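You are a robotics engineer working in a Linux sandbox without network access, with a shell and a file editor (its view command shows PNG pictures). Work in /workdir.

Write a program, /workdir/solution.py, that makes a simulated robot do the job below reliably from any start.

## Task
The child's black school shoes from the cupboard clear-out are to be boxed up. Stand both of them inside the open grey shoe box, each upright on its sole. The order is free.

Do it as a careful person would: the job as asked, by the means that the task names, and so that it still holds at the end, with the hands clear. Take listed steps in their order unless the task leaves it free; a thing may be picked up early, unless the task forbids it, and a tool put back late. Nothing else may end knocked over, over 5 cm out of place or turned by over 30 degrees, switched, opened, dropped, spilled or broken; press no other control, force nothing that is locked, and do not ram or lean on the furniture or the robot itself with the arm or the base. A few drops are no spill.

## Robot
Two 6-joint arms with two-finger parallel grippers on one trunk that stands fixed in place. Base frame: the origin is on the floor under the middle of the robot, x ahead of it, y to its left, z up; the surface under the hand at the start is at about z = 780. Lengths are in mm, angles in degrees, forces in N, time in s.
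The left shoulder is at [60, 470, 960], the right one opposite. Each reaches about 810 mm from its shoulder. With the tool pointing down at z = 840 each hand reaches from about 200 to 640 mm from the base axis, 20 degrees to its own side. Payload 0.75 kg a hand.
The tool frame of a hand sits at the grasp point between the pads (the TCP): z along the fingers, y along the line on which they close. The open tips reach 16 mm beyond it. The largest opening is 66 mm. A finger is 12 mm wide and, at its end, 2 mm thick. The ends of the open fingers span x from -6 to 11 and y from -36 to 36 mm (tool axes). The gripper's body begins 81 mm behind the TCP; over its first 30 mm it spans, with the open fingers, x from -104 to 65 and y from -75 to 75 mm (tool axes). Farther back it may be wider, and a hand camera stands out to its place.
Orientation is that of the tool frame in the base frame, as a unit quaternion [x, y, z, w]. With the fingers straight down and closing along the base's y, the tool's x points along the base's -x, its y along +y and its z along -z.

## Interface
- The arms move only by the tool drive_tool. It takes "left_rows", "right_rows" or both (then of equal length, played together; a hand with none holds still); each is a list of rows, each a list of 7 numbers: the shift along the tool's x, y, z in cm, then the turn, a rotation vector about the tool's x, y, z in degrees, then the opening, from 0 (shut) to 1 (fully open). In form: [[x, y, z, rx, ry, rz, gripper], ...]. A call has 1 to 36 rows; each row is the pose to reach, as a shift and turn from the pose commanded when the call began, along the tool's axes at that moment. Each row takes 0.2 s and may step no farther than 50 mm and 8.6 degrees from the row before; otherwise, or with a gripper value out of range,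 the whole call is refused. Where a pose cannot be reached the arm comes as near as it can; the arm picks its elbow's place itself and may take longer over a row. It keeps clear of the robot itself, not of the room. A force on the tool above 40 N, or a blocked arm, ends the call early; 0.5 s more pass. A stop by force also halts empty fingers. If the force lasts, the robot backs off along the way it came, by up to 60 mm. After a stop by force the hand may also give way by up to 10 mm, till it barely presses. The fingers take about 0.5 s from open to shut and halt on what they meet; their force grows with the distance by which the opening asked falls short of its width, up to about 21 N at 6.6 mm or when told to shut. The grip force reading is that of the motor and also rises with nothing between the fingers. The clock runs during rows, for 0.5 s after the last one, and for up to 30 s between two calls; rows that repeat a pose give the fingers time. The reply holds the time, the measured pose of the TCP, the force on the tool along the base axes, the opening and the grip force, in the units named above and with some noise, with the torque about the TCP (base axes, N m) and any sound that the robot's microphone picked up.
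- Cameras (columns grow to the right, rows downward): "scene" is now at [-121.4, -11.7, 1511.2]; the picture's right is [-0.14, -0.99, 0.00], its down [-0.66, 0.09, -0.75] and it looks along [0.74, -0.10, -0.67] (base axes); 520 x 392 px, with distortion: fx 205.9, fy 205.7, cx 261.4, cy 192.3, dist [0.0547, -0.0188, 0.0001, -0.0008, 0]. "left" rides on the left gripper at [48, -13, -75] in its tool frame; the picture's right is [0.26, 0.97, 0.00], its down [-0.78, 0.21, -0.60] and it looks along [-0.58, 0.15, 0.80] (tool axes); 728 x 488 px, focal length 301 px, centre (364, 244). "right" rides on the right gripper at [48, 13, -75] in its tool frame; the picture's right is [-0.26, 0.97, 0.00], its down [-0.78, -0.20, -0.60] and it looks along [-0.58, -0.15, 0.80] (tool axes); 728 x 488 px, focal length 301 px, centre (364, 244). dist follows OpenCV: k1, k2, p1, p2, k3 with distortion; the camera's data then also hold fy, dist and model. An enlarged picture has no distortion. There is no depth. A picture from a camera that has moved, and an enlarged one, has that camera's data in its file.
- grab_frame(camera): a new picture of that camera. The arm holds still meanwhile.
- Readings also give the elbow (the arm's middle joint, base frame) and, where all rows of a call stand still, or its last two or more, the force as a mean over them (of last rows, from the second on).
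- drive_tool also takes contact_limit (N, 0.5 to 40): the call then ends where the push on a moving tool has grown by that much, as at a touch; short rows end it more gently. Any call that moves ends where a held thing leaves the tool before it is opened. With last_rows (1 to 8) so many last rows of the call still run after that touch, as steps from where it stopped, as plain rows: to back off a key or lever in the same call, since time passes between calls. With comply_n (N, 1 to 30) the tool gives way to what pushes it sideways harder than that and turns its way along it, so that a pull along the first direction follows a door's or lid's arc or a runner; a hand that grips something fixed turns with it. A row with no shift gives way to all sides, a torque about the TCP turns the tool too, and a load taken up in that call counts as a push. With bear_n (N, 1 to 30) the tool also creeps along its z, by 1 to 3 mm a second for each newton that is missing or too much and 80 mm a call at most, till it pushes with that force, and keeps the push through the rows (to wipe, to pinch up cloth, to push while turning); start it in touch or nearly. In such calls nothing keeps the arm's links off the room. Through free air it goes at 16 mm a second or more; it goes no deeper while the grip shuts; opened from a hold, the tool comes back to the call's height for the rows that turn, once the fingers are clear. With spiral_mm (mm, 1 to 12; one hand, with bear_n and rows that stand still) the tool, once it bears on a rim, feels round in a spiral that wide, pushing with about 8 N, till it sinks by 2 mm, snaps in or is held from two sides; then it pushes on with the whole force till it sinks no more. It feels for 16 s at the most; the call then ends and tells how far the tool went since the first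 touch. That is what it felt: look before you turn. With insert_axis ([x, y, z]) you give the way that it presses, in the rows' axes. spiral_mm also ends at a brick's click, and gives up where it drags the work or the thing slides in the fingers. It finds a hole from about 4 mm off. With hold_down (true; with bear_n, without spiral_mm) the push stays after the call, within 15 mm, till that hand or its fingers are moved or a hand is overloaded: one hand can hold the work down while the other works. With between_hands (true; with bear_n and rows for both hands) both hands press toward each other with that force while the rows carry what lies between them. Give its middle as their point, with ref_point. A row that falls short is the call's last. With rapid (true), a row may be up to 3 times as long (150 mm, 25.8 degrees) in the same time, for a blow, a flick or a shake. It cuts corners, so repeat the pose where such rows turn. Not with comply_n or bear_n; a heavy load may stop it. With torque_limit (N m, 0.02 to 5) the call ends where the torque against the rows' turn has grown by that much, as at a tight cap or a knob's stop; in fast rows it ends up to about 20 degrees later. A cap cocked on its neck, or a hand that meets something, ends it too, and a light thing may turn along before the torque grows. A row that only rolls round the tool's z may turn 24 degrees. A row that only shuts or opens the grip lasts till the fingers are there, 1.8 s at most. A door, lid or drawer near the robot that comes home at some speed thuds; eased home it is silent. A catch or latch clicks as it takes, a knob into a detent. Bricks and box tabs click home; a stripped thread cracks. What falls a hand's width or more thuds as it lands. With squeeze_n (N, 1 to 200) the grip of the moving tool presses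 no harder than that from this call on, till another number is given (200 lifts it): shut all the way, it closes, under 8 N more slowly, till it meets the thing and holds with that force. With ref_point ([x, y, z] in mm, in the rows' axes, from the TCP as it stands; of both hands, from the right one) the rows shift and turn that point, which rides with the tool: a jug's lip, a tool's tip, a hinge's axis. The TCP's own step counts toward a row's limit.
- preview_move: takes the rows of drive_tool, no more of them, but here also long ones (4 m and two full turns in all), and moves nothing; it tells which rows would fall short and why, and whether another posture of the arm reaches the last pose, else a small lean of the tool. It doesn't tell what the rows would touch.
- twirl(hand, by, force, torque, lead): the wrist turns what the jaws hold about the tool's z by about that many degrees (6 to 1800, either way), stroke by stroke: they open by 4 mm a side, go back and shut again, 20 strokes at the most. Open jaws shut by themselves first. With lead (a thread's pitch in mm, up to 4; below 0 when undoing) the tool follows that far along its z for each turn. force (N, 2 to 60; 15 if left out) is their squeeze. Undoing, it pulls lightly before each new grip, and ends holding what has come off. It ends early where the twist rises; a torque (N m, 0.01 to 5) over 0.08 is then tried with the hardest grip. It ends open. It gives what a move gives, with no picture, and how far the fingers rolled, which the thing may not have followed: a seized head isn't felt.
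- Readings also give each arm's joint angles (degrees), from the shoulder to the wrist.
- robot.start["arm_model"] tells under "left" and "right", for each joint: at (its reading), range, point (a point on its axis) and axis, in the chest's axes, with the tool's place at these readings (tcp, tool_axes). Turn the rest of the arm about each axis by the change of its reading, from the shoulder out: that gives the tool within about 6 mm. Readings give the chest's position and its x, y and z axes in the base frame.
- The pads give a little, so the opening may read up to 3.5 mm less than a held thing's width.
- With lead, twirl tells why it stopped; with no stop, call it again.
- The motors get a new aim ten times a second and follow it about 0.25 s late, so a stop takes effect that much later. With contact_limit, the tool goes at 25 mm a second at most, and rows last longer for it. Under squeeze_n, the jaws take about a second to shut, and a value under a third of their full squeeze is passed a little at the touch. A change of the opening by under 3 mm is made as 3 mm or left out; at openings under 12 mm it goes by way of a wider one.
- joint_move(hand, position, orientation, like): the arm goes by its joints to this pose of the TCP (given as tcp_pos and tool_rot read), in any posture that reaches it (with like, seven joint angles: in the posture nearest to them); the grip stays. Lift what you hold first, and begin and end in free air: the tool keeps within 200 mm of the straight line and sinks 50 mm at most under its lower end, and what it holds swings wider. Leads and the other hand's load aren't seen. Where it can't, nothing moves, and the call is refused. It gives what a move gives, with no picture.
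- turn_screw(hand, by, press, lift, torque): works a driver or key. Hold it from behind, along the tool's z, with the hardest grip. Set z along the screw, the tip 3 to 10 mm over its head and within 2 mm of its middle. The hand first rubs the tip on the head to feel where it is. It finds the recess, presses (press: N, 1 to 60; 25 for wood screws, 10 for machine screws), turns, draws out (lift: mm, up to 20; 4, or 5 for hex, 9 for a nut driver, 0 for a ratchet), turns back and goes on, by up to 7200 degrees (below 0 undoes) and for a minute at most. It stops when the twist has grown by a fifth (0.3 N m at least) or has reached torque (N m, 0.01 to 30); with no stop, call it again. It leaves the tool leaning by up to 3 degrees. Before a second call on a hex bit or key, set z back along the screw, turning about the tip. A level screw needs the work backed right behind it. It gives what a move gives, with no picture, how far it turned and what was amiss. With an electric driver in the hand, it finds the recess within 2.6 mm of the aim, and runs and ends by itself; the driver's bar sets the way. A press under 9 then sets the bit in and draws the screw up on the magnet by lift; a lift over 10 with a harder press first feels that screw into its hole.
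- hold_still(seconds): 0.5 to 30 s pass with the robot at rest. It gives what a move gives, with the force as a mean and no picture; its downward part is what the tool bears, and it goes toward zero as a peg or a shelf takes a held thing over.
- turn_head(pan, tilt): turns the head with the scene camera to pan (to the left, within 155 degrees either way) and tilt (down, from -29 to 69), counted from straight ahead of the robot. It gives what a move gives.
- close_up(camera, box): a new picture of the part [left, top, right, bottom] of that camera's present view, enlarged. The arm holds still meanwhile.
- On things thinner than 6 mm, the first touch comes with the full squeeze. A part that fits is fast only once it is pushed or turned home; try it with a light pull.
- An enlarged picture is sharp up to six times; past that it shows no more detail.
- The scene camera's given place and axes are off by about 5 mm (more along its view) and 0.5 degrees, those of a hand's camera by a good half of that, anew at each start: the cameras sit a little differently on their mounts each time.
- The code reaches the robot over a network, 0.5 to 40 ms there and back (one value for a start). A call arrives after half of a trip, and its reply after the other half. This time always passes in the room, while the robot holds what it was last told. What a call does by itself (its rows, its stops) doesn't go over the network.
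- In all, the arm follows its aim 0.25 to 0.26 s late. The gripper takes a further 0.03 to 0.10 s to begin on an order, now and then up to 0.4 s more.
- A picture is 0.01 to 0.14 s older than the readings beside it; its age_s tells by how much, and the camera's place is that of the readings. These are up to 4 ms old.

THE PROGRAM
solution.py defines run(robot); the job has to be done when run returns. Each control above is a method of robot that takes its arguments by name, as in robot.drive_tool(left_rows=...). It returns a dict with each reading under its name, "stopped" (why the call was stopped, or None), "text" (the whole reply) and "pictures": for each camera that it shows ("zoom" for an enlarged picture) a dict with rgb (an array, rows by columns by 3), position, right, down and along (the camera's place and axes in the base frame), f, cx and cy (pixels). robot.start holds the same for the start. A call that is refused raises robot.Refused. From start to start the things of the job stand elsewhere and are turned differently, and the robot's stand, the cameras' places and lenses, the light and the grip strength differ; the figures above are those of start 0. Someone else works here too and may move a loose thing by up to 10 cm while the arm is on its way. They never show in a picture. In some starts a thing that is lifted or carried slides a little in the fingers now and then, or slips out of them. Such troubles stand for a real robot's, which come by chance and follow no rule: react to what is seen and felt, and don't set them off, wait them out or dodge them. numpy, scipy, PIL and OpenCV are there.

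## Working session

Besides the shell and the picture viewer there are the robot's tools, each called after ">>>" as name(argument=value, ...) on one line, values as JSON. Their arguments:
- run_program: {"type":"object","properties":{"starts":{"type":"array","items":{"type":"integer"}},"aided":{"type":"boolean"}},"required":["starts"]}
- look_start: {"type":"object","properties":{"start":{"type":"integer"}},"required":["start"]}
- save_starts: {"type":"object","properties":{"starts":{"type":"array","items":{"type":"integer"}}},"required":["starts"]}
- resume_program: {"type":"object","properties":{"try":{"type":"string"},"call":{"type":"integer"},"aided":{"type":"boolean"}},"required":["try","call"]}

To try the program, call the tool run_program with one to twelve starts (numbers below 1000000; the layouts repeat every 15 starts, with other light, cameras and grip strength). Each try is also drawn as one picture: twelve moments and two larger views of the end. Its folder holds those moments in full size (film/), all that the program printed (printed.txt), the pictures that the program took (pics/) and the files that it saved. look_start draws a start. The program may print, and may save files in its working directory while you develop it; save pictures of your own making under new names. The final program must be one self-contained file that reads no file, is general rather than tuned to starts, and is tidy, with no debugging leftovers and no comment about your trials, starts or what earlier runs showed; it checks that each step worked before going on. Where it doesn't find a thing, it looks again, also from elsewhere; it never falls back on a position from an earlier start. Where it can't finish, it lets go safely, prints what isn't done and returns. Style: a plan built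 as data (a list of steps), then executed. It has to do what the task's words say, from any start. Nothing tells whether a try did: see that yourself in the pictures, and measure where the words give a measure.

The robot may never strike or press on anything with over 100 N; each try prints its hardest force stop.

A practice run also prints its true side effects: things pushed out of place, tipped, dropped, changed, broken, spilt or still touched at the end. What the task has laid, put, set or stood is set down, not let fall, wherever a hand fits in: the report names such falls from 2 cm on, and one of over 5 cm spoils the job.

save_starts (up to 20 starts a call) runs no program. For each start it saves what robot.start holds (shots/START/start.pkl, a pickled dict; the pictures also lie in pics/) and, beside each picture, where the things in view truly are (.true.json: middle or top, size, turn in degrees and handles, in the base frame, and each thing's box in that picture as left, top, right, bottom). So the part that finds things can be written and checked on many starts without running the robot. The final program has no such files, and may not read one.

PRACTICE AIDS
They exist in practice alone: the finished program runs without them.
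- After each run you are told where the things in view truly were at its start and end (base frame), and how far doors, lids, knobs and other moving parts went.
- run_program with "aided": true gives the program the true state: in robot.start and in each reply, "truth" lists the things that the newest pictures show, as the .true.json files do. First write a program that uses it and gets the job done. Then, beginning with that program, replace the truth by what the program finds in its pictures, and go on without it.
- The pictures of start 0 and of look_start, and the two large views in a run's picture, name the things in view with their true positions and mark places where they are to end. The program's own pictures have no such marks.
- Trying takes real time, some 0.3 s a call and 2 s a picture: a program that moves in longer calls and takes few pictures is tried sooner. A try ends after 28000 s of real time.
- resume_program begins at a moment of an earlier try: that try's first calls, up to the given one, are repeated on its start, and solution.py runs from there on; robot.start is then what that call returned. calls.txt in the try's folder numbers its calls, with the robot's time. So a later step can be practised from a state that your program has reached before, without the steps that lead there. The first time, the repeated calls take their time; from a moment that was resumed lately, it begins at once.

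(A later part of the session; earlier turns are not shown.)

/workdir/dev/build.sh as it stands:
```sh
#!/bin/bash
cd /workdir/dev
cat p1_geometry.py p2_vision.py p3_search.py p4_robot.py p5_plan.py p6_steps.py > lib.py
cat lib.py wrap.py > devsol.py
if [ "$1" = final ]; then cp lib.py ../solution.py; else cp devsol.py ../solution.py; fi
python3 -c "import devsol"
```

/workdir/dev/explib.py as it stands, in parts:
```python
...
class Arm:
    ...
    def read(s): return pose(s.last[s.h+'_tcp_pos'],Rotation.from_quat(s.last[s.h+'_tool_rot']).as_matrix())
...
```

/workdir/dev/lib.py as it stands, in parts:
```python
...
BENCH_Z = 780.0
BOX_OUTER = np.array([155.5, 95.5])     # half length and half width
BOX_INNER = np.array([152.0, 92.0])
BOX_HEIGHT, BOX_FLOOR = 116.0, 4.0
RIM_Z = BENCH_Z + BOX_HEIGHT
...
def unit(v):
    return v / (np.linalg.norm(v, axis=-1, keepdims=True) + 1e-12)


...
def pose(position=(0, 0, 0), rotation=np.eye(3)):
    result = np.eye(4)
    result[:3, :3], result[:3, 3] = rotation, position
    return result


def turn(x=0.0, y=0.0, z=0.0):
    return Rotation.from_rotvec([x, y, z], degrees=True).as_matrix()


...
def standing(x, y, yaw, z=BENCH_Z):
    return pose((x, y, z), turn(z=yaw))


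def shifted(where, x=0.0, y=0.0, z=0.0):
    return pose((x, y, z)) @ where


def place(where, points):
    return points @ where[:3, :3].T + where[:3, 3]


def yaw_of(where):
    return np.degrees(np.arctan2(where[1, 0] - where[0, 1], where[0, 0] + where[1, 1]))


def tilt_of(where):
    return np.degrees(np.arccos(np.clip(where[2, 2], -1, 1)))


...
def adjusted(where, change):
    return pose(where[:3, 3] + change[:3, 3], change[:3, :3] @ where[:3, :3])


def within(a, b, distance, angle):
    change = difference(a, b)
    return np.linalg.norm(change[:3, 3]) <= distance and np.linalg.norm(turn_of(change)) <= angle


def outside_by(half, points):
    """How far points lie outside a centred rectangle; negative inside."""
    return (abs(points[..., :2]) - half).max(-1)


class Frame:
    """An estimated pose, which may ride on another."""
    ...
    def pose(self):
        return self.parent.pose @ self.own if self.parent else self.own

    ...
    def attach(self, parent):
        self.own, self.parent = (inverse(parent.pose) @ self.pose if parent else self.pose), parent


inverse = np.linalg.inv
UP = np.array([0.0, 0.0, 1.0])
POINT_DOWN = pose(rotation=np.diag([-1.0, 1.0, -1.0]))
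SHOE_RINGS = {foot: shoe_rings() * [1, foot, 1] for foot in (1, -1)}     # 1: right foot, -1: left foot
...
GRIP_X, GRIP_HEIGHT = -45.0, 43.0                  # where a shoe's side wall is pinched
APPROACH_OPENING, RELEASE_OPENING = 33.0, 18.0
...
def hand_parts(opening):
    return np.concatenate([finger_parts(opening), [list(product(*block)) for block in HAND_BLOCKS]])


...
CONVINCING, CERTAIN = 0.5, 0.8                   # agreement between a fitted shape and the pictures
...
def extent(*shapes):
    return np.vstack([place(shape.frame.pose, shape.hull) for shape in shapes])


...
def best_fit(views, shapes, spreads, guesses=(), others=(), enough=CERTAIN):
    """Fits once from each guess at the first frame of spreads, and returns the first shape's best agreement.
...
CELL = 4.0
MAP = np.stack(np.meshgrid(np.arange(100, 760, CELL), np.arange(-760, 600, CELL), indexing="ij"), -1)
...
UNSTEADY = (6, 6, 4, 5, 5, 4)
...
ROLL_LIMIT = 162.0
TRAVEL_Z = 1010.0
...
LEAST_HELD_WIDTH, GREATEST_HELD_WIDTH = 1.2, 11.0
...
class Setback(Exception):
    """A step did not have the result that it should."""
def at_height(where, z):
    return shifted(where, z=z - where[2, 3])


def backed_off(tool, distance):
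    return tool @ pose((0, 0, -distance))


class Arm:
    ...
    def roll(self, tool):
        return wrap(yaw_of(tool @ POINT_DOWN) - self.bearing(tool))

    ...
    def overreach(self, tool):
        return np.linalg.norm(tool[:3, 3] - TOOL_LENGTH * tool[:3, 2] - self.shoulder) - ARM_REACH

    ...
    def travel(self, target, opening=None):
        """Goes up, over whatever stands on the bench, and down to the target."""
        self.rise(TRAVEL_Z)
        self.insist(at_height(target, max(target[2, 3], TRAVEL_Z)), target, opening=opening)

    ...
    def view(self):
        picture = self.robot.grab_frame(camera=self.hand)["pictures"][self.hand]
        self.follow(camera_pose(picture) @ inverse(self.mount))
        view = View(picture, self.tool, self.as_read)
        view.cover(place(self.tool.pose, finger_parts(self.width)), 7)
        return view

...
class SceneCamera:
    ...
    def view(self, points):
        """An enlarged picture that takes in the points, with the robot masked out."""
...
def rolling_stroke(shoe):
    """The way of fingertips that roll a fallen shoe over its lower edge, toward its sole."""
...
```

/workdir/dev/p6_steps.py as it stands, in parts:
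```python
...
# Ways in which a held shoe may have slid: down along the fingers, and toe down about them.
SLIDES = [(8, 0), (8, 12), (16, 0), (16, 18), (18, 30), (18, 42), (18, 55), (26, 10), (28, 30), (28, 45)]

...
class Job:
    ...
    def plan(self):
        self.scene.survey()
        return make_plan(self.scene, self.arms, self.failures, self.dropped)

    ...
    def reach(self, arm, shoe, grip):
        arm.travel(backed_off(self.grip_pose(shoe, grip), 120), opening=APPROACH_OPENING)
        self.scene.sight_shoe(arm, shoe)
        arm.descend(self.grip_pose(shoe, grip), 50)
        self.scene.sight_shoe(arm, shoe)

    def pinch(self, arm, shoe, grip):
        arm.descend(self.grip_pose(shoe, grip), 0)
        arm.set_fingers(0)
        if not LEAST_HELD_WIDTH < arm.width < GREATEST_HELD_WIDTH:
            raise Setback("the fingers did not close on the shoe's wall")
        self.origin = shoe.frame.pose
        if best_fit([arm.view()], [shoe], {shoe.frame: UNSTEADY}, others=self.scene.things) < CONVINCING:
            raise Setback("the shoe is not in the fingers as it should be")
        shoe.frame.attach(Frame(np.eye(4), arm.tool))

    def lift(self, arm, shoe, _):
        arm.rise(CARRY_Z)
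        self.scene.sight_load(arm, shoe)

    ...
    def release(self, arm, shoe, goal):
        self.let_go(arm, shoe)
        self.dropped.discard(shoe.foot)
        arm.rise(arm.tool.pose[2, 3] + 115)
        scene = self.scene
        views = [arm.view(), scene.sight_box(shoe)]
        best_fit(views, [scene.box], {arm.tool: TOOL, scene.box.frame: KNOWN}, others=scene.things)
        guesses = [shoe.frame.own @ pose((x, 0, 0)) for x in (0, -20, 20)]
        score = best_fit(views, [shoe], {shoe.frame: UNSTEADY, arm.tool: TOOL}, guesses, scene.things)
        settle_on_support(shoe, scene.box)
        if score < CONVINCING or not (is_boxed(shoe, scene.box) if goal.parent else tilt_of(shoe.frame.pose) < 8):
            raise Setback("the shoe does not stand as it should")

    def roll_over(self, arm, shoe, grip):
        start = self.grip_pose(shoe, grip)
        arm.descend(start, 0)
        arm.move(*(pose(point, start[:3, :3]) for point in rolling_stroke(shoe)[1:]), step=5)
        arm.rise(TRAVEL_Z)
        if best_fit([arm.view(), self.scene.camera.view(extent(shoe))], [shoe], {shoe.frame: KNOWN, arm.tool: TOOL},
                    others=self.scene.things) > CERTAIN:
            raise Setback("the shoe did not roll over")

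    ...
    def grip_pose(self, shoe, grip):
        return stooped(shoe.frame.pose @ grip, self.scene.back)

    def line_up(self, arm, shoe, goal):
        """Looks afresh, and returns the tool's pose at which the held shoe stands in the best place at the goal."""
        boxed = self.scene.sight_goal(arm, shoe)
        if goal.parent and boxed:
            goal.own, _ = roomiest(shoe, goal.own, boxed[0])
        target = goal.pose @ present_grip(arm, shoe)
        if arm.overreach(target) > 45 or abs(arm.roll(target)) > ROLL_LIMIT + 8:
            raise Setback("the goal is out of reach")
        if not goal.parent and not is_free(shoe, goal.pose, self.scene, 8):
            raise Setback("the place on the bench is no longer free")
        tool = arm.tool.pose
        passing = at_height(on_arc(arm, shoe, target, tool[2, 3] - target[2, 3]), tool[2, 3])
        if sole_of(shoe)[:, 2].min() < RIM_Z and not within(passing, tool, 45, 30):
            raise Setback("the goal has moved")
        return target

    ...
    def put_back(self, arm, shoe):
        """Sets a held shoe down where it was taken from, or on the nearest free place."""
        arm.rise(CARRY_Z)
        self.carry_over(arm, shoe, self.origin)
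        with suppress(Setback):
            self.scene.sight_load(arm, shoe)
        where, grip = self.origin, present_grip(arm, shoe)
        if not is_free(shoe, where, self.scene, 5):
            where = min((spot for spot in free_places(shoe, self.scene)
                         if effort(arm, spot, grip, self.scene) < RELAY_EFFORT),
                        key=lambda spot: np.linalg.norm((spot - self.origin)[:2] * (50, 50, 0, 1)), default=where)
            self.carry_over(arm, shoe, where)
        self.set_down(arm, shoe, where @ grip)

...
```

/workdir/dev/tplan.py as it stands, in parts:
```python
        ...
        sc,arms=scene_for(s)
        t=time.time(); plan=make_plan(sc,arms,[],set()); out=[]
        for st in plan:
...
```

```bash
cd /workdir/dev; cat > p5_plan.py <<'E'


# ---------------------------------------------------------------- planning

Step = namedtuple("Step", "action arm shoe target")

# Good places for the right and the left shoe in the box (x, y, yaw), and the room that they leave all round.
PACKINGS = [((34.9, 39.6, -6.8), (-36.5, -36.6, 171.4), 14.1),
            ((39.5, -40.8, 7.7), (-41.2, 27.2, 16.3), 10.8),
            ((39.8, 44.6, -6.8), (-39.8, -40.4, 1.2), 9.2)]
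LEAST_ROOM = 3.0
RELAY_EFFORT = 25.0               # of setting a shoe down for the other hand
FAILURE_EFFORT = 4.0              # added to a grip each time that it has failed
FALLEN_TILT = 65.0                # a shoe that leans farther sideways is better rolled over before it is taken
PUSH_X, PUSH_RUN_UP = -20.0, 26.0     # where along a fallen shoe the fingers push, and from how far
HAND_CORNERS = hand_parts(RELEASE_OPENING).reshape(-1, 3)
BODY_CORNERS = HAND_CORNERS[HAND_CORNERS[:, 2] < -60]


def packings():
    """Each packing, also mirrored and turned end for end: the places by foot, in the box's axes, and the room."""
    for (*pair, room), mirror, way in product(PACKINGS, (1, -1), (0, 180)):
        yield {foot * mirror: pose(rotation=turn(z=way)) @ standing(x, y * mirror, yaw * mirror, BOX_FLOOR)
               for foot, (x, y, yaw) in zip((1, -1), pair)}, room


def sole_of(shoe, where=None):
    return place(shoe.frame.pose if where is None else where, SHOE_RINGS[shoe.foot][0])


def stands_flat(shoe):
    return tilt_of(shoe.frame.pose) < 8 and shoe.frame.pose[2, 3] < BENCH_Z + BOX_FLOOR + 8


def is_boxed(shoe, box):
    return stands_flat(shoe) and outside_by(BOX_INNER, place(inverse(box.frame.pose), sole_of(shoe))).max() < 8


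def roomiest(shoe, start, neighbour):
    """The place near start, in the box's axes, that keeps a shoe farthest from the walls and its neighbour."""
    shifts = np.array([(x, y, 0) for x in range(-12, 13, 3) for y in range(-8, 9)], float)
    middle = neighbour.frame.own[:2, 3]
    beside = cKDTree(sole_of(neighbour, neighbour.frame.own)[:, :2] - middle)
    options = []
    for yaw in np.arange(-6, 6.1, 1.5):
        turned = start @ pose(rotation=turn(z=yaw))
        points = (sole_of(shoe, turned)[::2] + shifts[:, None])[..., :2]
        apart, nearest = beside.query(points - middle)
        overlaps = np.linalg.norm(points - middle, axis=2) < np.linalg.norm(beside.data[nearest], axis=2) - 2
        room = np.minimum(-outside_by(BOX_INNER, points), np.where(overlaps, -apart, apart)).min(1)
        best = (room - 0.03 * np.linalg.norm(shifts, axis=1)).argmax()
        options.append((shifted(turned, *shifts[best]), room[best]))
    return max(options, key=lambda option: option[1])


def grips(foot):
    """Tool poses, in the shoe's axes, that pinch either side wall of its opening, with the camera on either side."""
    return [pose((GRIP_X, foot * y, GRIP_HEIGHT), turn(z=camera + foot * yaw)) @ POINT_DOWN
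            for y, yaw in ((23.5, -2), (-26.5, -3)) for camera in (0, 180)]


def slant_of(grip):
    return tilt_of(grip @ POINT_DOWN)


def slanted_grips(grip, where):
    """The grip, and for a leaning shoe also slanted ones that let the tool lean less; each with the effort it adds."""
    lean, axis = tilt_of(where), unit(np.cross(where[2, :3], UP))
    for slant in (0, 15, 30, 42):
        if slant <= lean < slant + 68:
            yield adjusted(grip, pose(rotation=turn(*(-slant * axis)))), (slant / 15) ** 2 + ((lean - slant) / 22) ** 2


def beyond(back, tool):
    """How far the hand reaches, at the height of tall things, past the line up to which the bench is clear."""
    corners = place(tool, BODY_CORNERS)
    return corners[corners[:, 2] < TRAVEL_Z - 45, 0].max(initial=back) - back


def stooped(tool, back):
    """The pose, leaning toward the robot as far as it must to keep the hand's body off the things at the back."""
    for lean in range(0, 36, 5):
        leaning = adjusted(tool, pose(rotation=turn(y=-lean)))
        if beyond(back, leaning) < 15:
            break
    return leaning


def effort(arm, tool, scene):
    """How hard it is for an arm to bring its tool there; infinite if it can't."""
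    if abs(arm.roll(tool)) > ROLL_LIMIT or arm.overreach(tool) > 24:
        return np.inf
    corners = place(tool, HAND_CORNERS)
    to_box = inverse(scene.box.frame.pose)
    if outside_by(BOX_INNER, place(to_box, tool[:3, 3])) < 0:
        from_wall = -outside_by(BOX_INNER, place(to_box, corners))
    else:
        from_wall = outside_by(BOX_OUTER, place(to_box, corners))
    on_rim = max(np.minimum(10 - from_wall, RIM_Z + 12 - corners[:, 2]).max(), 0)
    overhanging = beyond(scene.back, tool)
    if on_rim > 16 or overhanging > 90 or corners[:, 2].min() < BENCH_Z + 10:
        return np.inf
    stretch = max(arm.overreach(at_height(tool, TRAVEL_Z)), 0)
    return on_rim ** 2 / 10 + overhanging / 8 + (stretch / 19) ** 2


def mistrust(arm, shoe, grip, failures):
    return FAILURE_EFFORT * sum(step.arm is arm and step.shoe.foot == shoe.foot and within(step.target, grip, 20, 20)
                                for step in failures)


def transfer(arms, shoe, start, goal, scene, failures):
    """The effort and the steps of the easiest way for one arm to move a shoe from start to the frame goal."""
    best = np.inf, []
    for arm, straight in product(arms, grips(shoe.foot)):
        end = goal.pose @ straight
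        setting_down = effort(arm, end, scene)
        for grip, awkwardness in slanted_grips(straight, start) if setting_down < best[0] else ():
            total = (setting_down + awkwardness + effort(arm, start @ grip, scene) + mistrust(arm, shoe, grip, failures)
                     + abs(arm.roll(start @ grip) - arm.roll(end)) / 70)
            if total < best[0]:
                best = total, [Step("reach", arm, shoe, grip), Step("pinch", arm, shoe, grip),
                               Step("lift", arm, shoe, None), Step("carry", arm, shoe, goal),
                               Step("lower", arm, shoe, goal), Step("release", arm, shoe, goal),
                               Step("park", arm, None, None)]
    return best


def is_free(shoe, where, scene, margin=20):
    """Whether a shoe could stand there on the bench, clear of the box and the other shoe."""
    sole = sole_of(shoe, where)
    others = [extent(other)[:, :2] for other in scene.shoes if other is not shoe]
    return (outside_by(BOX_OUTER, place(inverse(scene.box.frame.pose), sole)).min() > margin
            and all(cKDTree(other).query(sole[:, :2])[0].min() > margin for other in others))


def free_places(shoe, scene):
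    """Places on the bare bench, round the box, where a shoe can stand."""
    inland = cv2.erode(scene.bench.astype(np.uint8), np.ones((7, 7), np.uint8))
    box = scene.box.frame.pose
    for x, y, yaw in product(range(240, 520, 25), range(-360, 361, 20), range(0, 360, 30)):
        where = standing(x, box[1, 3] + y, yaw_of(box) + yaw)
        sole = sole_of(shoe, where)
        cells = np.clip((sole[:, :2] - MAP[0, 0]) / CELL, 0, np.array(inland.shape) - 1).astype(int)
        if inland[tuple(cells.T)].mean() > 0.97 and sole[:, 0].max() < scene.back and is_free(shoe, where, scene):
            yield where


def rolling(shoe):
    """The way of fingertips that roll a fallen shoe over its lower edge toward its sole, and where it then stands."""
    where, points = shoe.frame.pose, extent(shoe)
    along = unit(where[:3, 0] * (1, 1, 0))
    across = np.cross(along, UP)
    across *= -np.sign(across @ where[:3, 2])
    pivot = points[(points @ (across - 2 * UP)).argmax()]
    middle = points[abs(shoe.hull[:, 0] - PUSH_X) < 25]
    contact = middle[(middle @ (UP - across)).argmax()]
    contact = contact + along * (along @ (place(where, np.array([PUSH_X, 0, 0])) - contact))
    rolls = [pose(pivot, turn(*(angle * np.cross(UP, across)))) @ pose(-pivot) for angle in range(0, 91, 10)]
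    stroke = [contact - PUSH_RUN_UP * across, *(place(roll, contact) - 6 * across for roll in rolls[:7])]
    return np.array(stroke), rolls[-1] @ where


def righting(arms, shoe, scene, failures):
    """The steps of the easiest way to roll a fallen shoe over; none if it has no room for that."""
    stroke, landing = rolling(shoe)
    in_box = outside_by(BOX_INNER, place(inverse(scene.box.frame.pose), sole_of(shoe, landing))).max() < 25
    on_bench = is_free(shoe, landing, scene, -12) and scene.front + 10 < landing[0, 3] < scene.back
    x, y, _ = stroke[1] - stroke[0]
    best = RELAY_EFFORT, []
    for arm, camera in product(arms, (0, 180)) if in_box or on_bench else ():
        tool = pose(stroke[0], turn(z=np.degrees(np.arctan2(y, x)) + camera)) @ POINT_DOWN
        grip = inverse(shoe.frame.pose) @ tool
        total = effort(arm, stooped(tool, scene.back), scene) + 3 * mistrust(arm, shoe, grip, failures)
        if total < best[0]:
            best = total, [Step("reach", arm, shoe, grip), Step("roll_over", arm, shoe, grip),
                           Step("park", arm, None, None)]
    return best[1]


def boxing(arms, waiting, scene, failures):
    """The steps of the easiest way to stand the waiting shoes in the box, beside any that is to stay there."""
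    staying = [shoe for shoe in scene.shoes if shoe not in waiting and shoe.frame.parent]
    spots = {}

    def easiest_way(shoe, goal, to_beat):
        direct = transfer(arms, shoe, shoe.frame.pose, goal, scene, failures)
        least = min(effort(arm, goal.pose @ grip, scene) for arm, grip in product(arms, grips(shoe.foot)))
        if RELAY_EFFORT + least >= min(direct[0], to_beat):
            return direct
        if shoe not in spots:
            there = [(spot, transfer(arms, shoe, shoe.frame.pose, Frame(spot), scene, failures))
                     for spot in free_places(shoe, scene)]
            spots[shoe] = [(spot, way) for spot, way in there if way[1]]
        ways = [direct]
        for spot, (first_effort, first_steps) in spots[shoe]:
            second_effort, second_steps = transfer(arms, shoe, spot, goal, scene, failures)
            ways.append((RELAY_EFFORT + first_effort + second_effort, first_steps + second_steps))
        return min(ways, key=lambda way: way[0])

    best = np.inf, []
    for places, room in packings():
        for neighbour, shoe in product(staying, waiting):
            places[shoe.foot], room = roomiest(shoe, places[shoe.foot], neighbour)
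        if room > LEAST_ROOM:
            cramped = 150 / room
            ways = {shoe: easiest_way(shoe, Frame(places[shoe.foot], scene.box.frame), best[0] - cramped)
                    for shoe in waiting}
            order = sorted(waiting, key=lambda shoe: (stands_flat(shoe), not shoe.frame.parent, -ways[shoe][0]))
            total = cramped + sum(ways[shoe][0] for shoe in order)
            if total < best[0]:
                best = total, [step for shoe in order for step in ways[shoe][1]]
    return best[1]


def make_plan(arms, scene, failures, dropped):
    """The next steps: a fallen shoe is righted first, and a boxed one is moved only if it fell in or is in the way."""
    for shoe in scene.shoes:
        where = shoe.frame.pose
        if tilt_of(where) > FALLEN_TILT and abs(where[2, 0]) < 0.5 and (steps := righting(arms, shoe, scene, failures)):
            return steps
    waiting = [shoe for shoe in scene.shoes if shoe.foot in dropped or not is_boxed(shoe, scene.box)]
    for shoes in (waiting, scene.shoes, *([shoe] for shoe in waiting)) if waiting else ():
        if steps := boxing(arms, shoes, scene, failures):
            return steps
    return []
E
python3 - <<'E'
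s=open('p6_steps.py').read()
s=s.replace("make_plan(self.scene, self.arms,","make_plan(self.arms, self.scene,")
s=s.replace("effort(arm, spot, grip, self.scene)","effort(arm, spot @ grip, self.scene)")
s=s.replace("rolling_stroke(shoe)[1:]","rolling(shoe)[0][1:]")
s=s.replace("""        arm.travel(backed_off(self.grip_pose(shoe, grip), 120), opening=APPROACH_OPENING)
""","""        opening = APPROACH_OPENING + min(slant_of(grip) / 3, 11)
        arm.travel(backed_off(self.grip_pose(shoe, grip), 120), opening=opening)
""")
a=s.index("        if not LEAST_HELD_WIDTH < arm.width"); b=s.index("    def lift")
s=s[:a]+'''        if not LEAST_HELD_WIDTH < arm.width < GREATEST_HELD_WIDTH + slant_of(grip) / 2:
            raise Setback("the fingers did not close on the shoe's wall")
        self.origin = standing(*shoe.frame.pose[:2, 3], yaw_of(shoe.frame.pose))
        straight = min(grips(shoe.foot), key=lambda other: np.linalg.norm(other - grip))
        shoe.frame.attach(None)
        guesses = [shoe.frame.own, arm.tool.pose @ inverse(straight)]
        if best_fit([arm.view()], [shoe], {shoe.frame: UNSTEADY}, guesses, self.scene.things) < CONVINCING:
            raise Setback("the shoe is not in the fingers as it should be")
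        pinch = Frame(inverse(arm.tool.pose) @ shoe.frame.pose @ straight, arm.tool)
        shoe.frame = Frame(inverse(straight), pinch)

'''+s[b:]
s=s.replace("SLIDES = [(8, 0), (8, 12), (16, 0), (16, 18), (18, 30), (18, 42), (18, 55), (26, 10), (28, 30), (28, 45)]",
"SLIDES = [(0, 0), (8, 12), (14, 0), (16, 18), (18, 30), (18, 42), (18, 55), (26, 10), (28, 30), (28, 45), (0, -20),\n          (0, 25)]")
s=s.replace("""            goal.own, _ = roomiest(shoe, goal.own, boxed[0])
""","""            goal.own, room = roomiest(shoe, goal.own, boxed[0])
            if room < -2 * LEAST_ROOM:
                raise Setback("the other shoe is in the way")
""")
s=s.replace("else tilt_of(shoe.frame.pose) < 8)","else stands_flat(shoe))")
open('p6_steps.py','w').write(s)
s=open('tplan.py').read()
s=s.replace("make_plan(sc,arms,","make_plan(arms,sc,")
open('tplan.py','w').write(s)
E
./build.sh; python3 tplan.py; python3 - <<'E'
import sys; sys.path.insert(0,'/workdir/dev')
from tplan import *
for w in (pose((400,200,820),turn(x=95)),pose((400,200,820),turn(z=50)@turn(y=-40))):
  for g,c in slanted_grips(grips(1)[0],w): print(round(slant_of(g)),round(tilt_of(w@g@POINT_DOWN)),round(c,1))
E
for s in 48 49 51 54 50 46; do python3 - <<E
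import re
t=open('/workdir/runs/016_start$s/out.txt').read()
i=t.index('== recover',t.index('DROPPED') if 'DROPPED' in t else 0); j=t.index('== plan',i)
print($s,re.findall(r'#(\d+) t=(\S+)',t[i:j])[-1])
E
done; sed -n 28,34p ../runs/016_start48/calls.txt
```

```text
0 529 r-1 lean 0 over -5 rim 0 bey 0 | l+1 lean 0 over -51 rim 3 bey 0 1.5s
1 591 r-1 lean 0 over -9 rim 0 bey 0 | l+1 lean 0 over -37 rim 0 bey 0 0.0s
2 554 l+1 lean 0 over -107 rim -99 bey 0 | r+1 lean 0 over -117 rim 0 bey 0 | r-1 lean 0 over -121 rim 0 bey 0 5.0s
3 586 l+1 lean 0 over 1 rim 0 bey 0 | r-1 lean 0 over -11 rim 0 bey 0 3.1s
4 433 l+1 lean 0 over -73 rim 3 bey 0 | r-1 lean 0 over -70 rim 0 bey 5 0.7s
5 467 r-1 lean 0 over -59 rim 0 bey 0 | l+1 lean 0 over -67 rim 0 bey 0 0.0s
6 516 l+1 lean 0 over -54 rim 0 bey 0 | r-1 lean 0 over -34 rim 3 bey 0 1.2s
7 593 l+1 lean 0 over -75 rim -99 bey 0 | r+1 lean 0 over -104 rim 0 bey 0 | r-1 lean 0 over -63 rim 0 bey 0 2.4s
8 603 r-1 lean 0 over -2 rim 0 bey 0 | l+1 lean 0 over -40 rim 0 bey 0 2.3s
9 539 l+1 lean 0 over -18 rim 0 bey 0 | r-1 lean 0 over -55 rim 0 bey 0 0.0s
10 526 l+1 lean 0 over -14 rim 3 bey 0 | r-1 lean 0 over -85 rim 0 bey 0 1.8s
11 509 l+1 lean 0 over -16 rim 0 bey 0 | r-1 lean 0 over -40 rim 0 bey 0 0.0s
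12 500 l+1 lean 0 over -28 rim 3 bey 0 | r-1 lean 0 over -45 rim 0 bey 0 1.5s
13 540 l+1 lean 0 over 14 rim 0 bey 0 | r-1 lean 0 over -30 rim 0 bey 0 1.0s
14 550 l+1 lean 0 over -20 rim 0 bey 0 | r-1 lean 0 over -44 rim 0 bey 0 0.0s
30 65 12.7
42 53 13.6
0 40 3.3
15 25 2.3
30 10 4.2
48 ('33', '36.5')
49 ('34', '34.2')
51 ('125', '125.6')
54 ('34', '36.1')
50 ('27', '27.1')
46 ('94', '94.5')
28 29.4 s drive_tool
29 30.8 s drive_tool
30 30.8 s grab_frame
31 30.9 s close_up
32 32.4 s drive_tool
33 36.5 s drive_tool
34 36.6 s close_up
```

```bash
cd /workdir/dev && ls -la && cat build.sh && wc -l p*.py && cat p1_geometry.py p2_vision.py
```

```text
total 27488
drwxr-xr-x 4 agent agent     4096 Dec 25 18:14 .
drwxr-xr-x 7 agent agent     4096 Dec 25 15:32 ..
-rw-r--r-- 1 agent agent  2817704 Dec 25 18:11 a.png
-rw-r--r-- 1 agent agent  2749656 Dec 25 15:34 b.png
-rw-r--r-- 1 agent agent     1842 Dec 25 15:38 base.py
-rw-r--r-- 1 agent agent 17138519 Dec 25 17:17 boxdata.pkl
-rw-r--r-- 1 agent agent     1304 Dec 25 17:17 boxdata.py
-rwxr-xr-x 1 agent agent      356 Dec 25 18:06 brief.sh
-rwxr-xr-x 1 agent agent      264 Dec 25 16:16 build.sh
-rw-r--r-- 1 agent agent      929 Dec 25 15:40 data.py
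-rw-r--r-- 1 agent agent    66582 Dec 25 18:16 devsol.py
-rw-r--r-- 1 agent agent     1412 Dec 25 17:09 exp_a.py
-rw-r--r-- 1 agent agent      962 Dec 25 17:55 exp_drop.py
-rw-r--r-- 1 agent agent     1474 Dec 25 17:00 exp_grip.py
-rw-r--r-- 1 agent agent     6589 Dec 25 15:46 exp_lib.py
-rw-r--r-- 1 agent agent    11204 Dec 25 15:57 explib.py
-rw-r--r-- 1 agent agent     1372 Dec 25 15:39 grip.py
-rw-r--r-- 1 agent agent     2301 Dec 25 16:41 joints.py
-rw-r--r-- 1 agent agent      875 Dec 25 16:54 lg.py
-rw-r--r-- 1 agent agent    61402 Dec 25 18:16 lib.py
-rw-r--r-- 1 agent agent  2529789 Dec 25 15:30 m0.png
-rw-r--r-- 1 agent agent  2530021 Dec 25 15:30 m9.png
-rw-r--r-- 1 agent agent     1830 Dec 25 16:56 off.py
drwxr-xr-x 2 agent agent     4096 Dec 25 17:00 old1
drwxr-xr-x 2 agent agent     4096 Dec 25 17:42 old2
-rw-r--r-- 1 agent agent     5619 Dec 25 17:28 p1_geometry.py
-rw-r--r-- 1 agent agent    13031 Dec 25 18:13 p2_vision.py
-rw-r--r-- 1 agent agent     4551 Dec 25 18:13 p3_search.py
-rw-r--r-- 1 agent agent     8935 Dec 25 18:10 p4_robot.py
-rw-r--r-- 1 agent agent    11572 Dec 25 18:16 p5_plan.py
-rw-r--r-- 1 agent agent    17694 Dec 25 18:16 p6_steps.py
-rw-r--r-- 1 agent agent    18824 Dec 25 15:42 shape.pkl
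-rw-r--r-- 1 agent agent     8267 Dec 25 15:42 shape.py
-rw-r--r-- 1 agent agent      609 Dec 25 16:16 show.py
-rw-r--r-- 1 agent agent      487 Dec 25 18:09 t.py
-rw-r--r-- 1 agent agent     1117 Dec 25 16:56 t1.py
-rw-r--r-- 1 agent agent     1412 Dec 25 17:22 t2.py
-rw-r--r-- 1 agent agent     2485 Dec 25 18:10 t3.py
-rw-r--r-- 1 agent agent     1194 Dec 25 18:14 t4.py
-rw-r--r-- 1 agent agent     1211 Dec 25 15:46 table.txt
-rw-r--r-- 1 agent agent     1528 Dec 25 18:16 tplan.py
-rw-r--r-- 1 agent agent      980 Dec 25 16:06 viz.py
-rw-r--r-- 1 agent agent     5180 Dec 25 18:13 wrap.py
#!/bin/bash
cd /workdir/dev
cat p1_geometry.py p2_vision.py p3_search.py p4_robot.py p5_plan.py p6_steps.py > lib.py
cat lib.py wrap.py > devsol.py
if [ "$1" = final ]; then cp lib.py ../solution.py; else cp devsol.py ../solution.py; fi
python3 -c "import devsol"
  150 p1_geometry.py
  263 p2_vision.py
   95 p3_search.py
  194 p4_robot.py
  226 p5_plan.py
  366 p6_steps.py
 1294 total
"""Stand the two black school shoes upright in the open grey shoe box.

Lengths are in mm and angles in degrees; a pose is a 4 x 4 matrix in the base frame.
"""
from collections import namedtuple
from contextlib import suppress
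from itertools import chain, count, product

import cv2
import numpy as np
from scipy.interpolate import CubicSpline
from scipy.ndimage import gaussian_filter1d
from scipy.spatial import cKDTree
from scipy.spatial.transform import Rotation

# ---------------------------------------------------------------- shapes

BENCH_Z = 780.0
BOX_OUTER = np.array([155.5, 95.5])     # half length and half width
BOX_INNER = np.array([152.0, 92.0])
BOX_HEIGHT, BOX_FLOOR = 116.0, 4.0
RIM_Z = BENCH_Z + BOX_HEIGHT
FULL_OPENING = 66.0

# The right-foot shoe: x to the toe, z up from the sole. Each row is one place round the shoe:
# sole edge (x, y), side (x, y, z), shoulder (x, y, z), middle of the collar's roll (x, y, z).
SHOE_TABLE = np.array([
    [-103.0, -1.2, -100.6, -0.5, 30.1, -100.1, 0.5, 50.6, -94.2, -0.8, 67.2],
    [-93.7, 20.7, -89.9, 17.9, 30.1, -89.8, 15.0, 50.1, -87.8, 14.6, 66.5],
    [-69.1, 30.3, -69.2, 27.9, 30.0, -68.8, 23.5, 49.9, -70.4, 23.3, 61.0],
    [-36.9, 30.2, -39.0, 27.1, 30.3, -41.1, 25.8, 50.1, -43.2, 24.4, 55.4],
    [-12.1, 31.3, -8.9, 27.0, 28.9, -13.1, 25.0, 49.7, -20.8, 23.1, 56.8],
    [17.9, 39.8, 18.6, 35.9, 29.4, 5.6, 25.7, 47.6, -13.6, 22.9, 59.2],
    [58.2, 43.3, 50.5, 38.8, 28.5, 26.4, 24.3, 49.5, -2.0, 17.7, 60.6],
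    [91.6, 31.1, 85.2, 24.0, 32.5, 43.0, 14.3, 47.2, 4.5, 12.4, 60.0],
    [102.8, 1.8, 92.5, -1.3, 34.1, 52.3, -1.4, 46.5, 9.0, 3.3, 59.6],
    [86.8, -25.0, 80.5, -20.3, 29.8, 43.1, -14.2, 46.9, 8.2, -10.2, 59.8],
    [55.0, -40.1, 50.5, -36.4, 28.1, 27.3, -25.5, 49.1, 0.3, -21.9, 60.5],
    [20.6, -43.2, 18.5, -39.4, 30.6, 6.8, -29.5, 48.5, -10.5, -28.6, 59.9],
    [-10.4, -38.6, -9.6, -34.7, 28.8, -13.4, -31.8, 50.1, -18.3, -30.5, 57.6],
    [-38.1, -35.0, -38.8, -33.7, 30.5, -40.8, -28.6, 50.1, -42.7, -28.4, 55.2],
    [-69.8, -31.2, -69.2, -28.0, 29.8, -69.7, -24.8, 50.0, -72.5, -23.9, 61.5],
    [-92.5, -22.6, -89.5, -19.2, 30.1, -89.5, -18.9, 50.2, -88.1, -15.1, 66.5],
])
SOLE_HEIGHT, WELT_WIDTH, COLLAR_RADIUS, TOE_SPRING = 8.9, 6.8, 3.5, 7.5


def shoe_rings(points=96):
    """The right-foot shoe's surface as closed rings, from the sole to the collar's inner edge."""
    rows = len(SHOE_TABLE)
    spline = CubicSpline(np.arange(rows + 1), np.vstack([SHOE_TABLE, SHOE_TABLE[:1]]), bc_type="periodic")
    places = np.arange(points) * rows / points
    value, slope = spline(places), spline(places, 1)

    def outward(column):
        return unit(np.c_[-slope[:, column + 1], slope[:, column], np.zeros(points)])

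    sole = np.c_[value[:, :2], TOE_SPRING * np.clip((value[:, 0] - 41) / 63, 0, 1) ** 2]
    collar = value[:, 8:]
    upper = CubicSpline(range(4), [sole + SOLE_HEIGHT * UP - WELT_WIDTH * outward(0), value[:, 2:5], value[:, 5:8],
                                   collar + COLLAR_RADIUS * (0.6 * outward(8) - 0.8 * UP)], bc_type="natural")
    roll = [collar + COLLAR_RADIUS * (np.cos(a) * outward(8) + np.sin(a) * UP) for a in np.linspace(0, np.pi, 5)]
    return np.array([sole, sole + SOLE_HEIGHT / 2 * UP, sole + SOLE_HEIGHT * UP, *upper(np.linspace(0, 3, 13)), *roll])


# ---------------------------------------------------------------- poses

def unit(v):
    return v / (np.linalg.norm(v, axis=-1, keepdims=True) + 1e-12)


def wrap(angle):
    return (angle + 180.0) % 360.0 - 180.0


def pose(position=(0, 0, 0), rotation=np.eye(3)):
    result = np.eye(4)
    result[:3, :3], result[:3, 3] = rotation, position
    return result


def turn(x=0.0, y=0.0, z=0.0):
    return Rotation.from_rotvec([x, y, z], degrees=True).as_matrix()


def turn_of(rotation):
    return Rotation.from_matrix(rotation[:3, :3]).as_rotvec(degrees=True)


def standing(x, y, yaw, z=BENCH_Z):
    return pose((x, y, z), turn(z=yaw))


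def shifted(where, x=0.0, y=0.0, z=0.0):
    return pose((x, y, z)) @ where


def place(where, points):
    return points @ where[:3, :3].T + where[:3, 3]


def yaw_of(where):
    return np.degrees(np.arctan2(where[1, 0] - where[0, 1], where[0, 0] + where[1, 1]))


def tilt_of(where):
    return np.degrees(np.arccos(np.clip(where[2, 2], -1, 1)))


def difference(a, b):
    """The shift, and the turn on the spot, that lead from pose b to pose a."""
    return pose(a[:3, 3] - b[:3, 3], a[:3, :3] @ b[:3, :3].T)


def adjusted(where, change):
    return pose(where[:3, 3] + change[:3, 3], change[:3, :3] @ where[:3, :3])


def within(a, b, distance, angle):
    change = difference(a, b)
    return np.linalg.norm(change[:3, 3]) <= distance and np.linalg.norm(turn_of(change)) <= angle


def outside_by(half, points):
    """How far points lie outside a centred rectangle; negative inside."""
    return (abs(points[..., :2]) - half).max(-1)


class Frame:
    """An estimated pose, which may ride on another."""

    def __init__(self, own, parent=None):
        self.own, self.parent = own, parent

    @property
    def pose(self):
        return self.parent.pose @ self.own if self.parent else self.own

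    def rides_on(self, frame):
        return self is frame or bool(self.parent and self.parent.rides_on(frame))

    def attach(self, parent):
        self.own, self.parent = (inverse(parent.pose) @ self.pose if parent else self.pose), parent


inverse = np.linalg.inv
UP = np.array([0.0, 0.0, 1.0])
POINT_DOWN = pose(rotation=np.diag([-1.0, 1.0, -1.0]))
SHOE_RINGS = {foot: shoe_rings() * [1, foot, 1] for foot in (1, -1)}     # 1: right foot, -1: left foot


# ---------------------------------------------------------------- the gripper

# Sections of a finger in tool axes: z, least x, greatest x, thickness behind the pad.
FINGER_SECTIONS = [(16, -6, 6, 2.5), (-36, -13, 22, 21), (-50, -15, 30, 27), (-81, -15, 30, 27)]
# Rail, camera, bracket and wrist as x, y and z ranges in tool axes.
HAND_BLOCKS = [((-24, 24), (-77, 77), (-111, -81)), ((24, 65), (-25, 25), (-95, -68)),
               ((-104, -24), (-28, 28), (-150, -81)), ((-35, 35), (-35, 35), (-240, -111))]

GRIP_X, GRIP_HEIGHT = -45.0, 43.0                  # where a shoe's side wall is pinched
APPROACH_OPENING, RELEASE_OPENING = 33.0, 18.0


def finger_parts(opening):
    """Both fingers as convex pieces of eight corners each."""
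    return np.array([[(x, side * (opening / 2 + y), z) for z, low, high, thick in pair
                      for x in (low, high) for y in (0, thick)]
                     for side in (1, -1) for pair in zip(FINGER_SECTIONS, FINGER_SECTIONS[1:])], float)


def hand_parts(opening):
    return np.concatenate([finger_parts(opening), [list(product(*block)) for block in HAND_BLOCKS]])


# ---------------------------------------------------------------- fitting shapes to pictures

REACHES = (22, 18, 14, 10, 7, 5, 3.5, 2.5)       # how far each round of a fit looks for an edge
SHOE_STEP = 0.35
CONVINCING, CERTAIN = 0.5, 0.8                   # agreement between a fitted shape and the pictures


def camera_pose(picture):
    return pose(picture["position"], np.c_[picture["right"], picture["down"], picture["along"]])


class View:
    """A picture whose camera rides on a frame."""

    def __init__(self, picture, carrier, carrier_as_read):
        self.frame = Frame(inverse(carrier_as_read) @ camera_pose(picture), carrier)
        self.focal = np.array([picture["f"], picture.get("fy", picture["f"])])
        self.centre = np.array([picture["cx"], picture["cy"]])
        self.bend = picture.get("dist", (0, 0))
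        self.size = np.array(picture["rgb"].shape[1::-1])
        colours = cv2.GaussianBlur(picture["rgb"].astype(np.float32), (0, 0), 0.7) + 8
        self.red = np.log(colours[..., 0])
        self.grey = np.log(colours.mean(2))
        self.blue = np.log(colours[..., 2]) - self.red
        self.free = np.ones_like(self.red)

    def local(self, points):
        camera = self.frame.pose
        return (points - camera[:3, 3]) @ camera[:3, :3]

    def project(self, points):
        local = self.local(points)
        flat = local[..., :2] / np.maximum(local[..., 2:], 3.0)
        r2 = np.minimum((flat ** 2).sum(-1, keepdims=True), 3.0)
        return self.centre + self.focal * flat * (1 + self.bend[0] * r2 + self.bend[1] * r2 ** 2)

    def cover(self, parts, margin):
        """Masks out convex pieces, given by their corners, and so many pixels round them."""
        for part in parts:
            hull = cv2.convexHull(np.clip(self.project(part), -9000, 9000).astype(np.int32))
            cv2.fillConvexPoly(self.free, hull, 0)
            cv2.polylines(self.free, [hull], True, 0, int(2 * margin))

    def sample(self, channel, pixels):
        return cv2.remap(channel, pixels.astype(np.float32), None, cv2.INTER_LINEAR, borderMode=cv2.BORDER_REPLICATE)

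    def shows(self, pixels):
        inside = ((pixels > 2) & (pixels < self.size - 3)).all(-1)
        return inside & (self.sample(self.free, np.atleast_3d(pixels.T).T).reshape(inside.shape) > 0.99)


# Points of a shape's edges, with the direction in the picture in which the channel should rise, and by how much.
Edges = namedtuple("Edges", "points normals channel step")


def outline(pixels):
    """Which points of a projected grid of rings lie on its outline, and the outward directions there."""
    low = pixels.min((0, 1))
    zoom = 300 / max(np.ptp(pixels, axis=(0, 1)).max(), 1)
    grid = (pixels - low) * zoom + 3
    lines = np.round(grid * 16).astype(np.int32)
    canvas = np.zeros((308, 308), np.uint8)
    cv2.polylines(canvas, list(lines), True, 1, shift=4)
    cv2.polylines(canvas, list(np.ascontiguousarray(lines.swapaxes(0, 1))), False, 1, shift=4)
    border = max(cv2.findContours(canvas, cv2.RETR_EXTERNAL, cv2.CHAIN_APPROX_NONE)[0], key=len)[:, 0].astype(float)
    along = unit(gaussian_filter1d(border, 4, axis=0, order=1, mode="wrap"))[::4]
    outward = along[:, ::-1] * [-1, 1]
    grid, border = grid.reshape(-1, 2), border[::4]
    near = cKDTree(grid, balanced_tree=False, compact_nodes=False).query(border, 8)[1]
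    offset = grid[near] - border[:, None]
    merit = (offset * outward[:, None]).sum(2) - 0.15 * abs((offset * along[:, None]).sum(2))
    chosen, first = np.unique(near[np.arange(len(border)), merit.argmax(1)], return_index=True)
    return chosen, outward[first]


class Shoe:
    def __init__(self, frame, foot):
        self.frame, self.foot = frame, foot
        self.hull = SHOE_RINGS[foot][::2, ::3].reshape(-1, 3)

    def edges(self, view):
        """The dark outline, and the collar's inner edge round the darker opening."""
        where = self.frame.pose
        rings = place(where, SHOE_RINGS[self.foot])
        pixels = np.clip(view.project(rings), -150, view.size + 150)
        chosen, outward = outline(pixels)
        found = [Edges(rings.reshape(-1, 3)[chosen], outward, view.red, SHOE_STEP)]
        if unit(view.frame.pose[:3, 3] - rings[-1].mean(0)) @ where[:3, 2] > 0.35:
            crest = pixels[-3]
            outward = unit(np.roll(crest, -1, 0) - np.roll(crest, 1, 0))[:, ::-1] * [-1, 1]
            outward *= np.sign(((crest - crest.mean(0)) * outward).sum())
            innermost = (pixels[-5:] * outward).sum(2).argmin(0) - 5
            found.append(Edges(rings[innermost, np.arange(len(crest))], outward, view.grey, 0.5))
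        return found

    def hides(self, view, points):
        near, far = view.local(place(self.frame.pose, self.hull)), view.local(points)
        apart, nearest = cKDTree(unit(near)).query(unit(far))
        depth = np.linalg.norm(near[nearest], axis=1)
        return (apart * depth < 9) & (depth < np.linalg.norm(far, axis=1) + 15)


def rectangle(half, z=0.0):
    return np.array([(half[0] * x, half[1] * y, z) for x, y in ((1, 1), (-1, 1), (-1, -1), (1, -1))])


class Box:
    def __init__(self, frame):
        self.frame = frame
        self.hull = np.vstack([rectangle(BOX_OUTER, z) for z in (0, BOX_HEIGHT)])

    def edges(self, view):
        """The rim's inner edge (brown to grey) and the outline (grey to brown)."""
        where = self.frame.pose
        eye = view.frame.pose[:3, 3]
        local_eye = place(inverse(where), eye)
        top, bottom = rectangle(BOX_OUTER, BOX_HEIGHT), rectangle(BOX_OUTER)
        inner = rectangle(BOX_INNER, BOX_HEIGHT)
        faces = [(local_eye - top[i]) @ (bottom[i] + bottom[i - 1]) > 0 for i in range(4)]
        lines = [(inner[i - 1], inner[i], 1) for i in range(4)]
        for i in range(4):
            ring = bottom if faces[i] else top
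            lines.append((ring[i - 1], ring[i], -1))
            if faces[i] != faces[(i + 1) % 4]:
                lines.append((top[i], bottom[i], -1))
        points, normals = [], []
        for start, end, sense in lines:
            line = place(where, np.linspace(start, end, int(np.linalg.norm(end - start) / 6))[1:-1])
            middle = place(where, np.array([0, 0, BOX_HEIGHT if sense > 0 else BOX_HEIGHT / 2]))
            across = np.cross(line[0] - eye, line[-1] - eye)
            across *= sense * np.sign(across @ (eye - middle))
            points.append(line)
            normals.append(np.tile(unit(across @ view.frame.pose[:3, :2]), (len(line), 1)))
        return [Edges(np.concatenate(points), np.concatenate(normals), view.blue, 0.12)]

    def hides(self, view, points):
        to_box = inverse(self.frame.pose)
        points, eye = place(to_box, points), place(to_box, view.frame.pose[:3, 3])
        hidden = np.zeros(len(points), bool)
        for axis, side in product((0, 1), (1, -1)):
            share = (side * (BOX_INNER[axis] + 2) - points[:, axis]) / (eye[axis] - points[:, axis] + 1e-9)
            hit = points + share[:, None] * (eye - points)
            hidden |= ((share > 0) & (share < 1) & (hit[:, 2] < BOX_HEIGHT + 4)
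                       & (abs(hit[:, 1 - axis]) < BOX_OUTER[1 - axis] + 4))
        return hidden


# Where edges were found: the shape's points, the directions in space along which they were sought,
# how far along these the edges lie, and how distinct they are (0 to 1).
Matches = namedtuple("Matches", "points directions offsets strengths")


def extent(*shapes):
    return np.vstack([place(shape.frame.pose, shape.hull) for shape in shapes])


def match_edges(view, shape, others, reach):
    blur = max(0.8, reach / 8)
    steps = np.linspace(-1, 1, 81) * (reach + 2.5 * blur)
    width = blur / (steps[1] - steps[0])
    found = [(np.zeros((0, 3)), np.zeros((0, 3)), np.zeros(0), np.zeros(0))]
    for points, normals, channel, step in shape.edges(view):
        pixels, local = view.project(points), view.local(points)
        keep = view.shows(pixels) & (local[:, 2] > 20)
        for other in others:
            if other is not shape:
                keep &= ~other.hides(view, points)
        if not keep.any():
            continue
        points, normals, pixels, local = points[keep], normals[keep], pixels[keep], local[keep]
        probes = pixels[:, None] + steps[:, None] * (normals * view.focal / local[:, 2:])[:, None]
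        rise = 2.5 * width * gaussian_filter1d(view.sample(channel, probes), width, order=1) / step
        rise *= view.shows(probes) & (abs(steps) <= reach)
        peak = np.clip((np.tanh(rise / 2) * (1 - 0.3 * (steps / reach) ** 2)).argmax(1), 1, len(steps) - 2)
        slant = -(normals * local[:, :2]).sum(1) / local[:, 2]
        directions = np.c_[normals, slant] @ view.frame.pose[:3, :3].T
        strengths = np.clip(1.25 * rise[np.arange(len(peak)), peak] - 0.25, 0, 1)
        found.append((points, directions, steps[peak], strengths))
    return Matches(*map(np.concatenate, zip(*found)))


def fit(views, shapes, spreads, others=()):
    """Moves frames till the shapes' edges lie on those in the pictures.

    spreads tells for each frame that may move how far off it may be, along and about its parent's axes.
    """
    beliefs = [frame.own for frame in spreads]
    firmness = np.maximum(np.concatenate(list(spreads.values())), 1e-3) ** -2.0
    change = np.zeros(len(firmness))
    for reach in REACHES:
        slopes, offsets, strengths = [], [], []
        for view, shape in product(views, shapes):
            found = match_edges(view, shape, [*shapes, *others], reach)
            columns = []
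            for frame in spreads:
                sign = shape.frame.rides_on(frame) - view.frame.rides_on(frame)
                axes = sign * (frame.parent.pose[:3, :3] if frame.parent else np.eye(3))
                moment = np.radians(np.cross(found.points - frame.pose[:3, 3], found.directions))
                columns += [found.directions @ axes, moment @ axes]
            slopes.append(np.hstack(columns))
            offsets.append(found.offsets)
            strengths.append(found.strengths)
        slopes, strengths = np.vstack(slopes), np.concatenate(strengths)
        offsets = np.concatenate(offsets) + slopes @ change
        for tolerance in reach * np.array([0.6, 0.4, 0.3, 0.2, 0.15]):
            weights = strengths / (1 + ((offsets - slopes @ change) / tolerance) ** 2) / (0.6 * reach) ** 2
            change = np.linalg.solve((slopes.T * weights) @ slopes + np.diag(firmness), (slopes.T * weights) @ offsets)
        for frame, belief, part in zip(spreads, beliefs, change.reshape(-1, 6)):
            frame.own = adjusted(belief, pose(part[:3], turn(*part[3:])))


def agreement(views, shape, others=()):
    """The share of the shape's visible edges that the pictures bear out; low if hardly any are visible."""
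    found = [match_edges(view, shape, others, 3.0) for view in views]
    support = sum((f.strengths * np.exp(-0.5 * (f.offsets / 1.2) ** 2)).sum() for f in found)
    return support / max(sum(len(f.offsets) for f in found), 35)


def best_fit(views, shapes, spreads, guesses=(), others=(), enough=CERTAIN):
    """Fits once from each guess at the first frame of spreads, and returns the first shape's best agreement.

    The frames keep that fit if it is convincing, and otherwise stay as they were.
    """
    def assume(poses):
        for frame, own in zip(spreads, poses):
            frame.own = own

    before = [frame.own for frame in spreads]
    best_score, best = 0.0, before
    for guess in guesses or before[:1]:
        assume([guess, *before[1:]])
        fit(views, shapes, spreads, others)
        score = agreement(views, shapes[0], [*shapes, *others])
        if score > best_score:
            best_score, best = score, [frame.own for frame in spreads]
        if score > enough:
            break
    assume(best if best_score >= CONVINCING else before)
    return best_score
```

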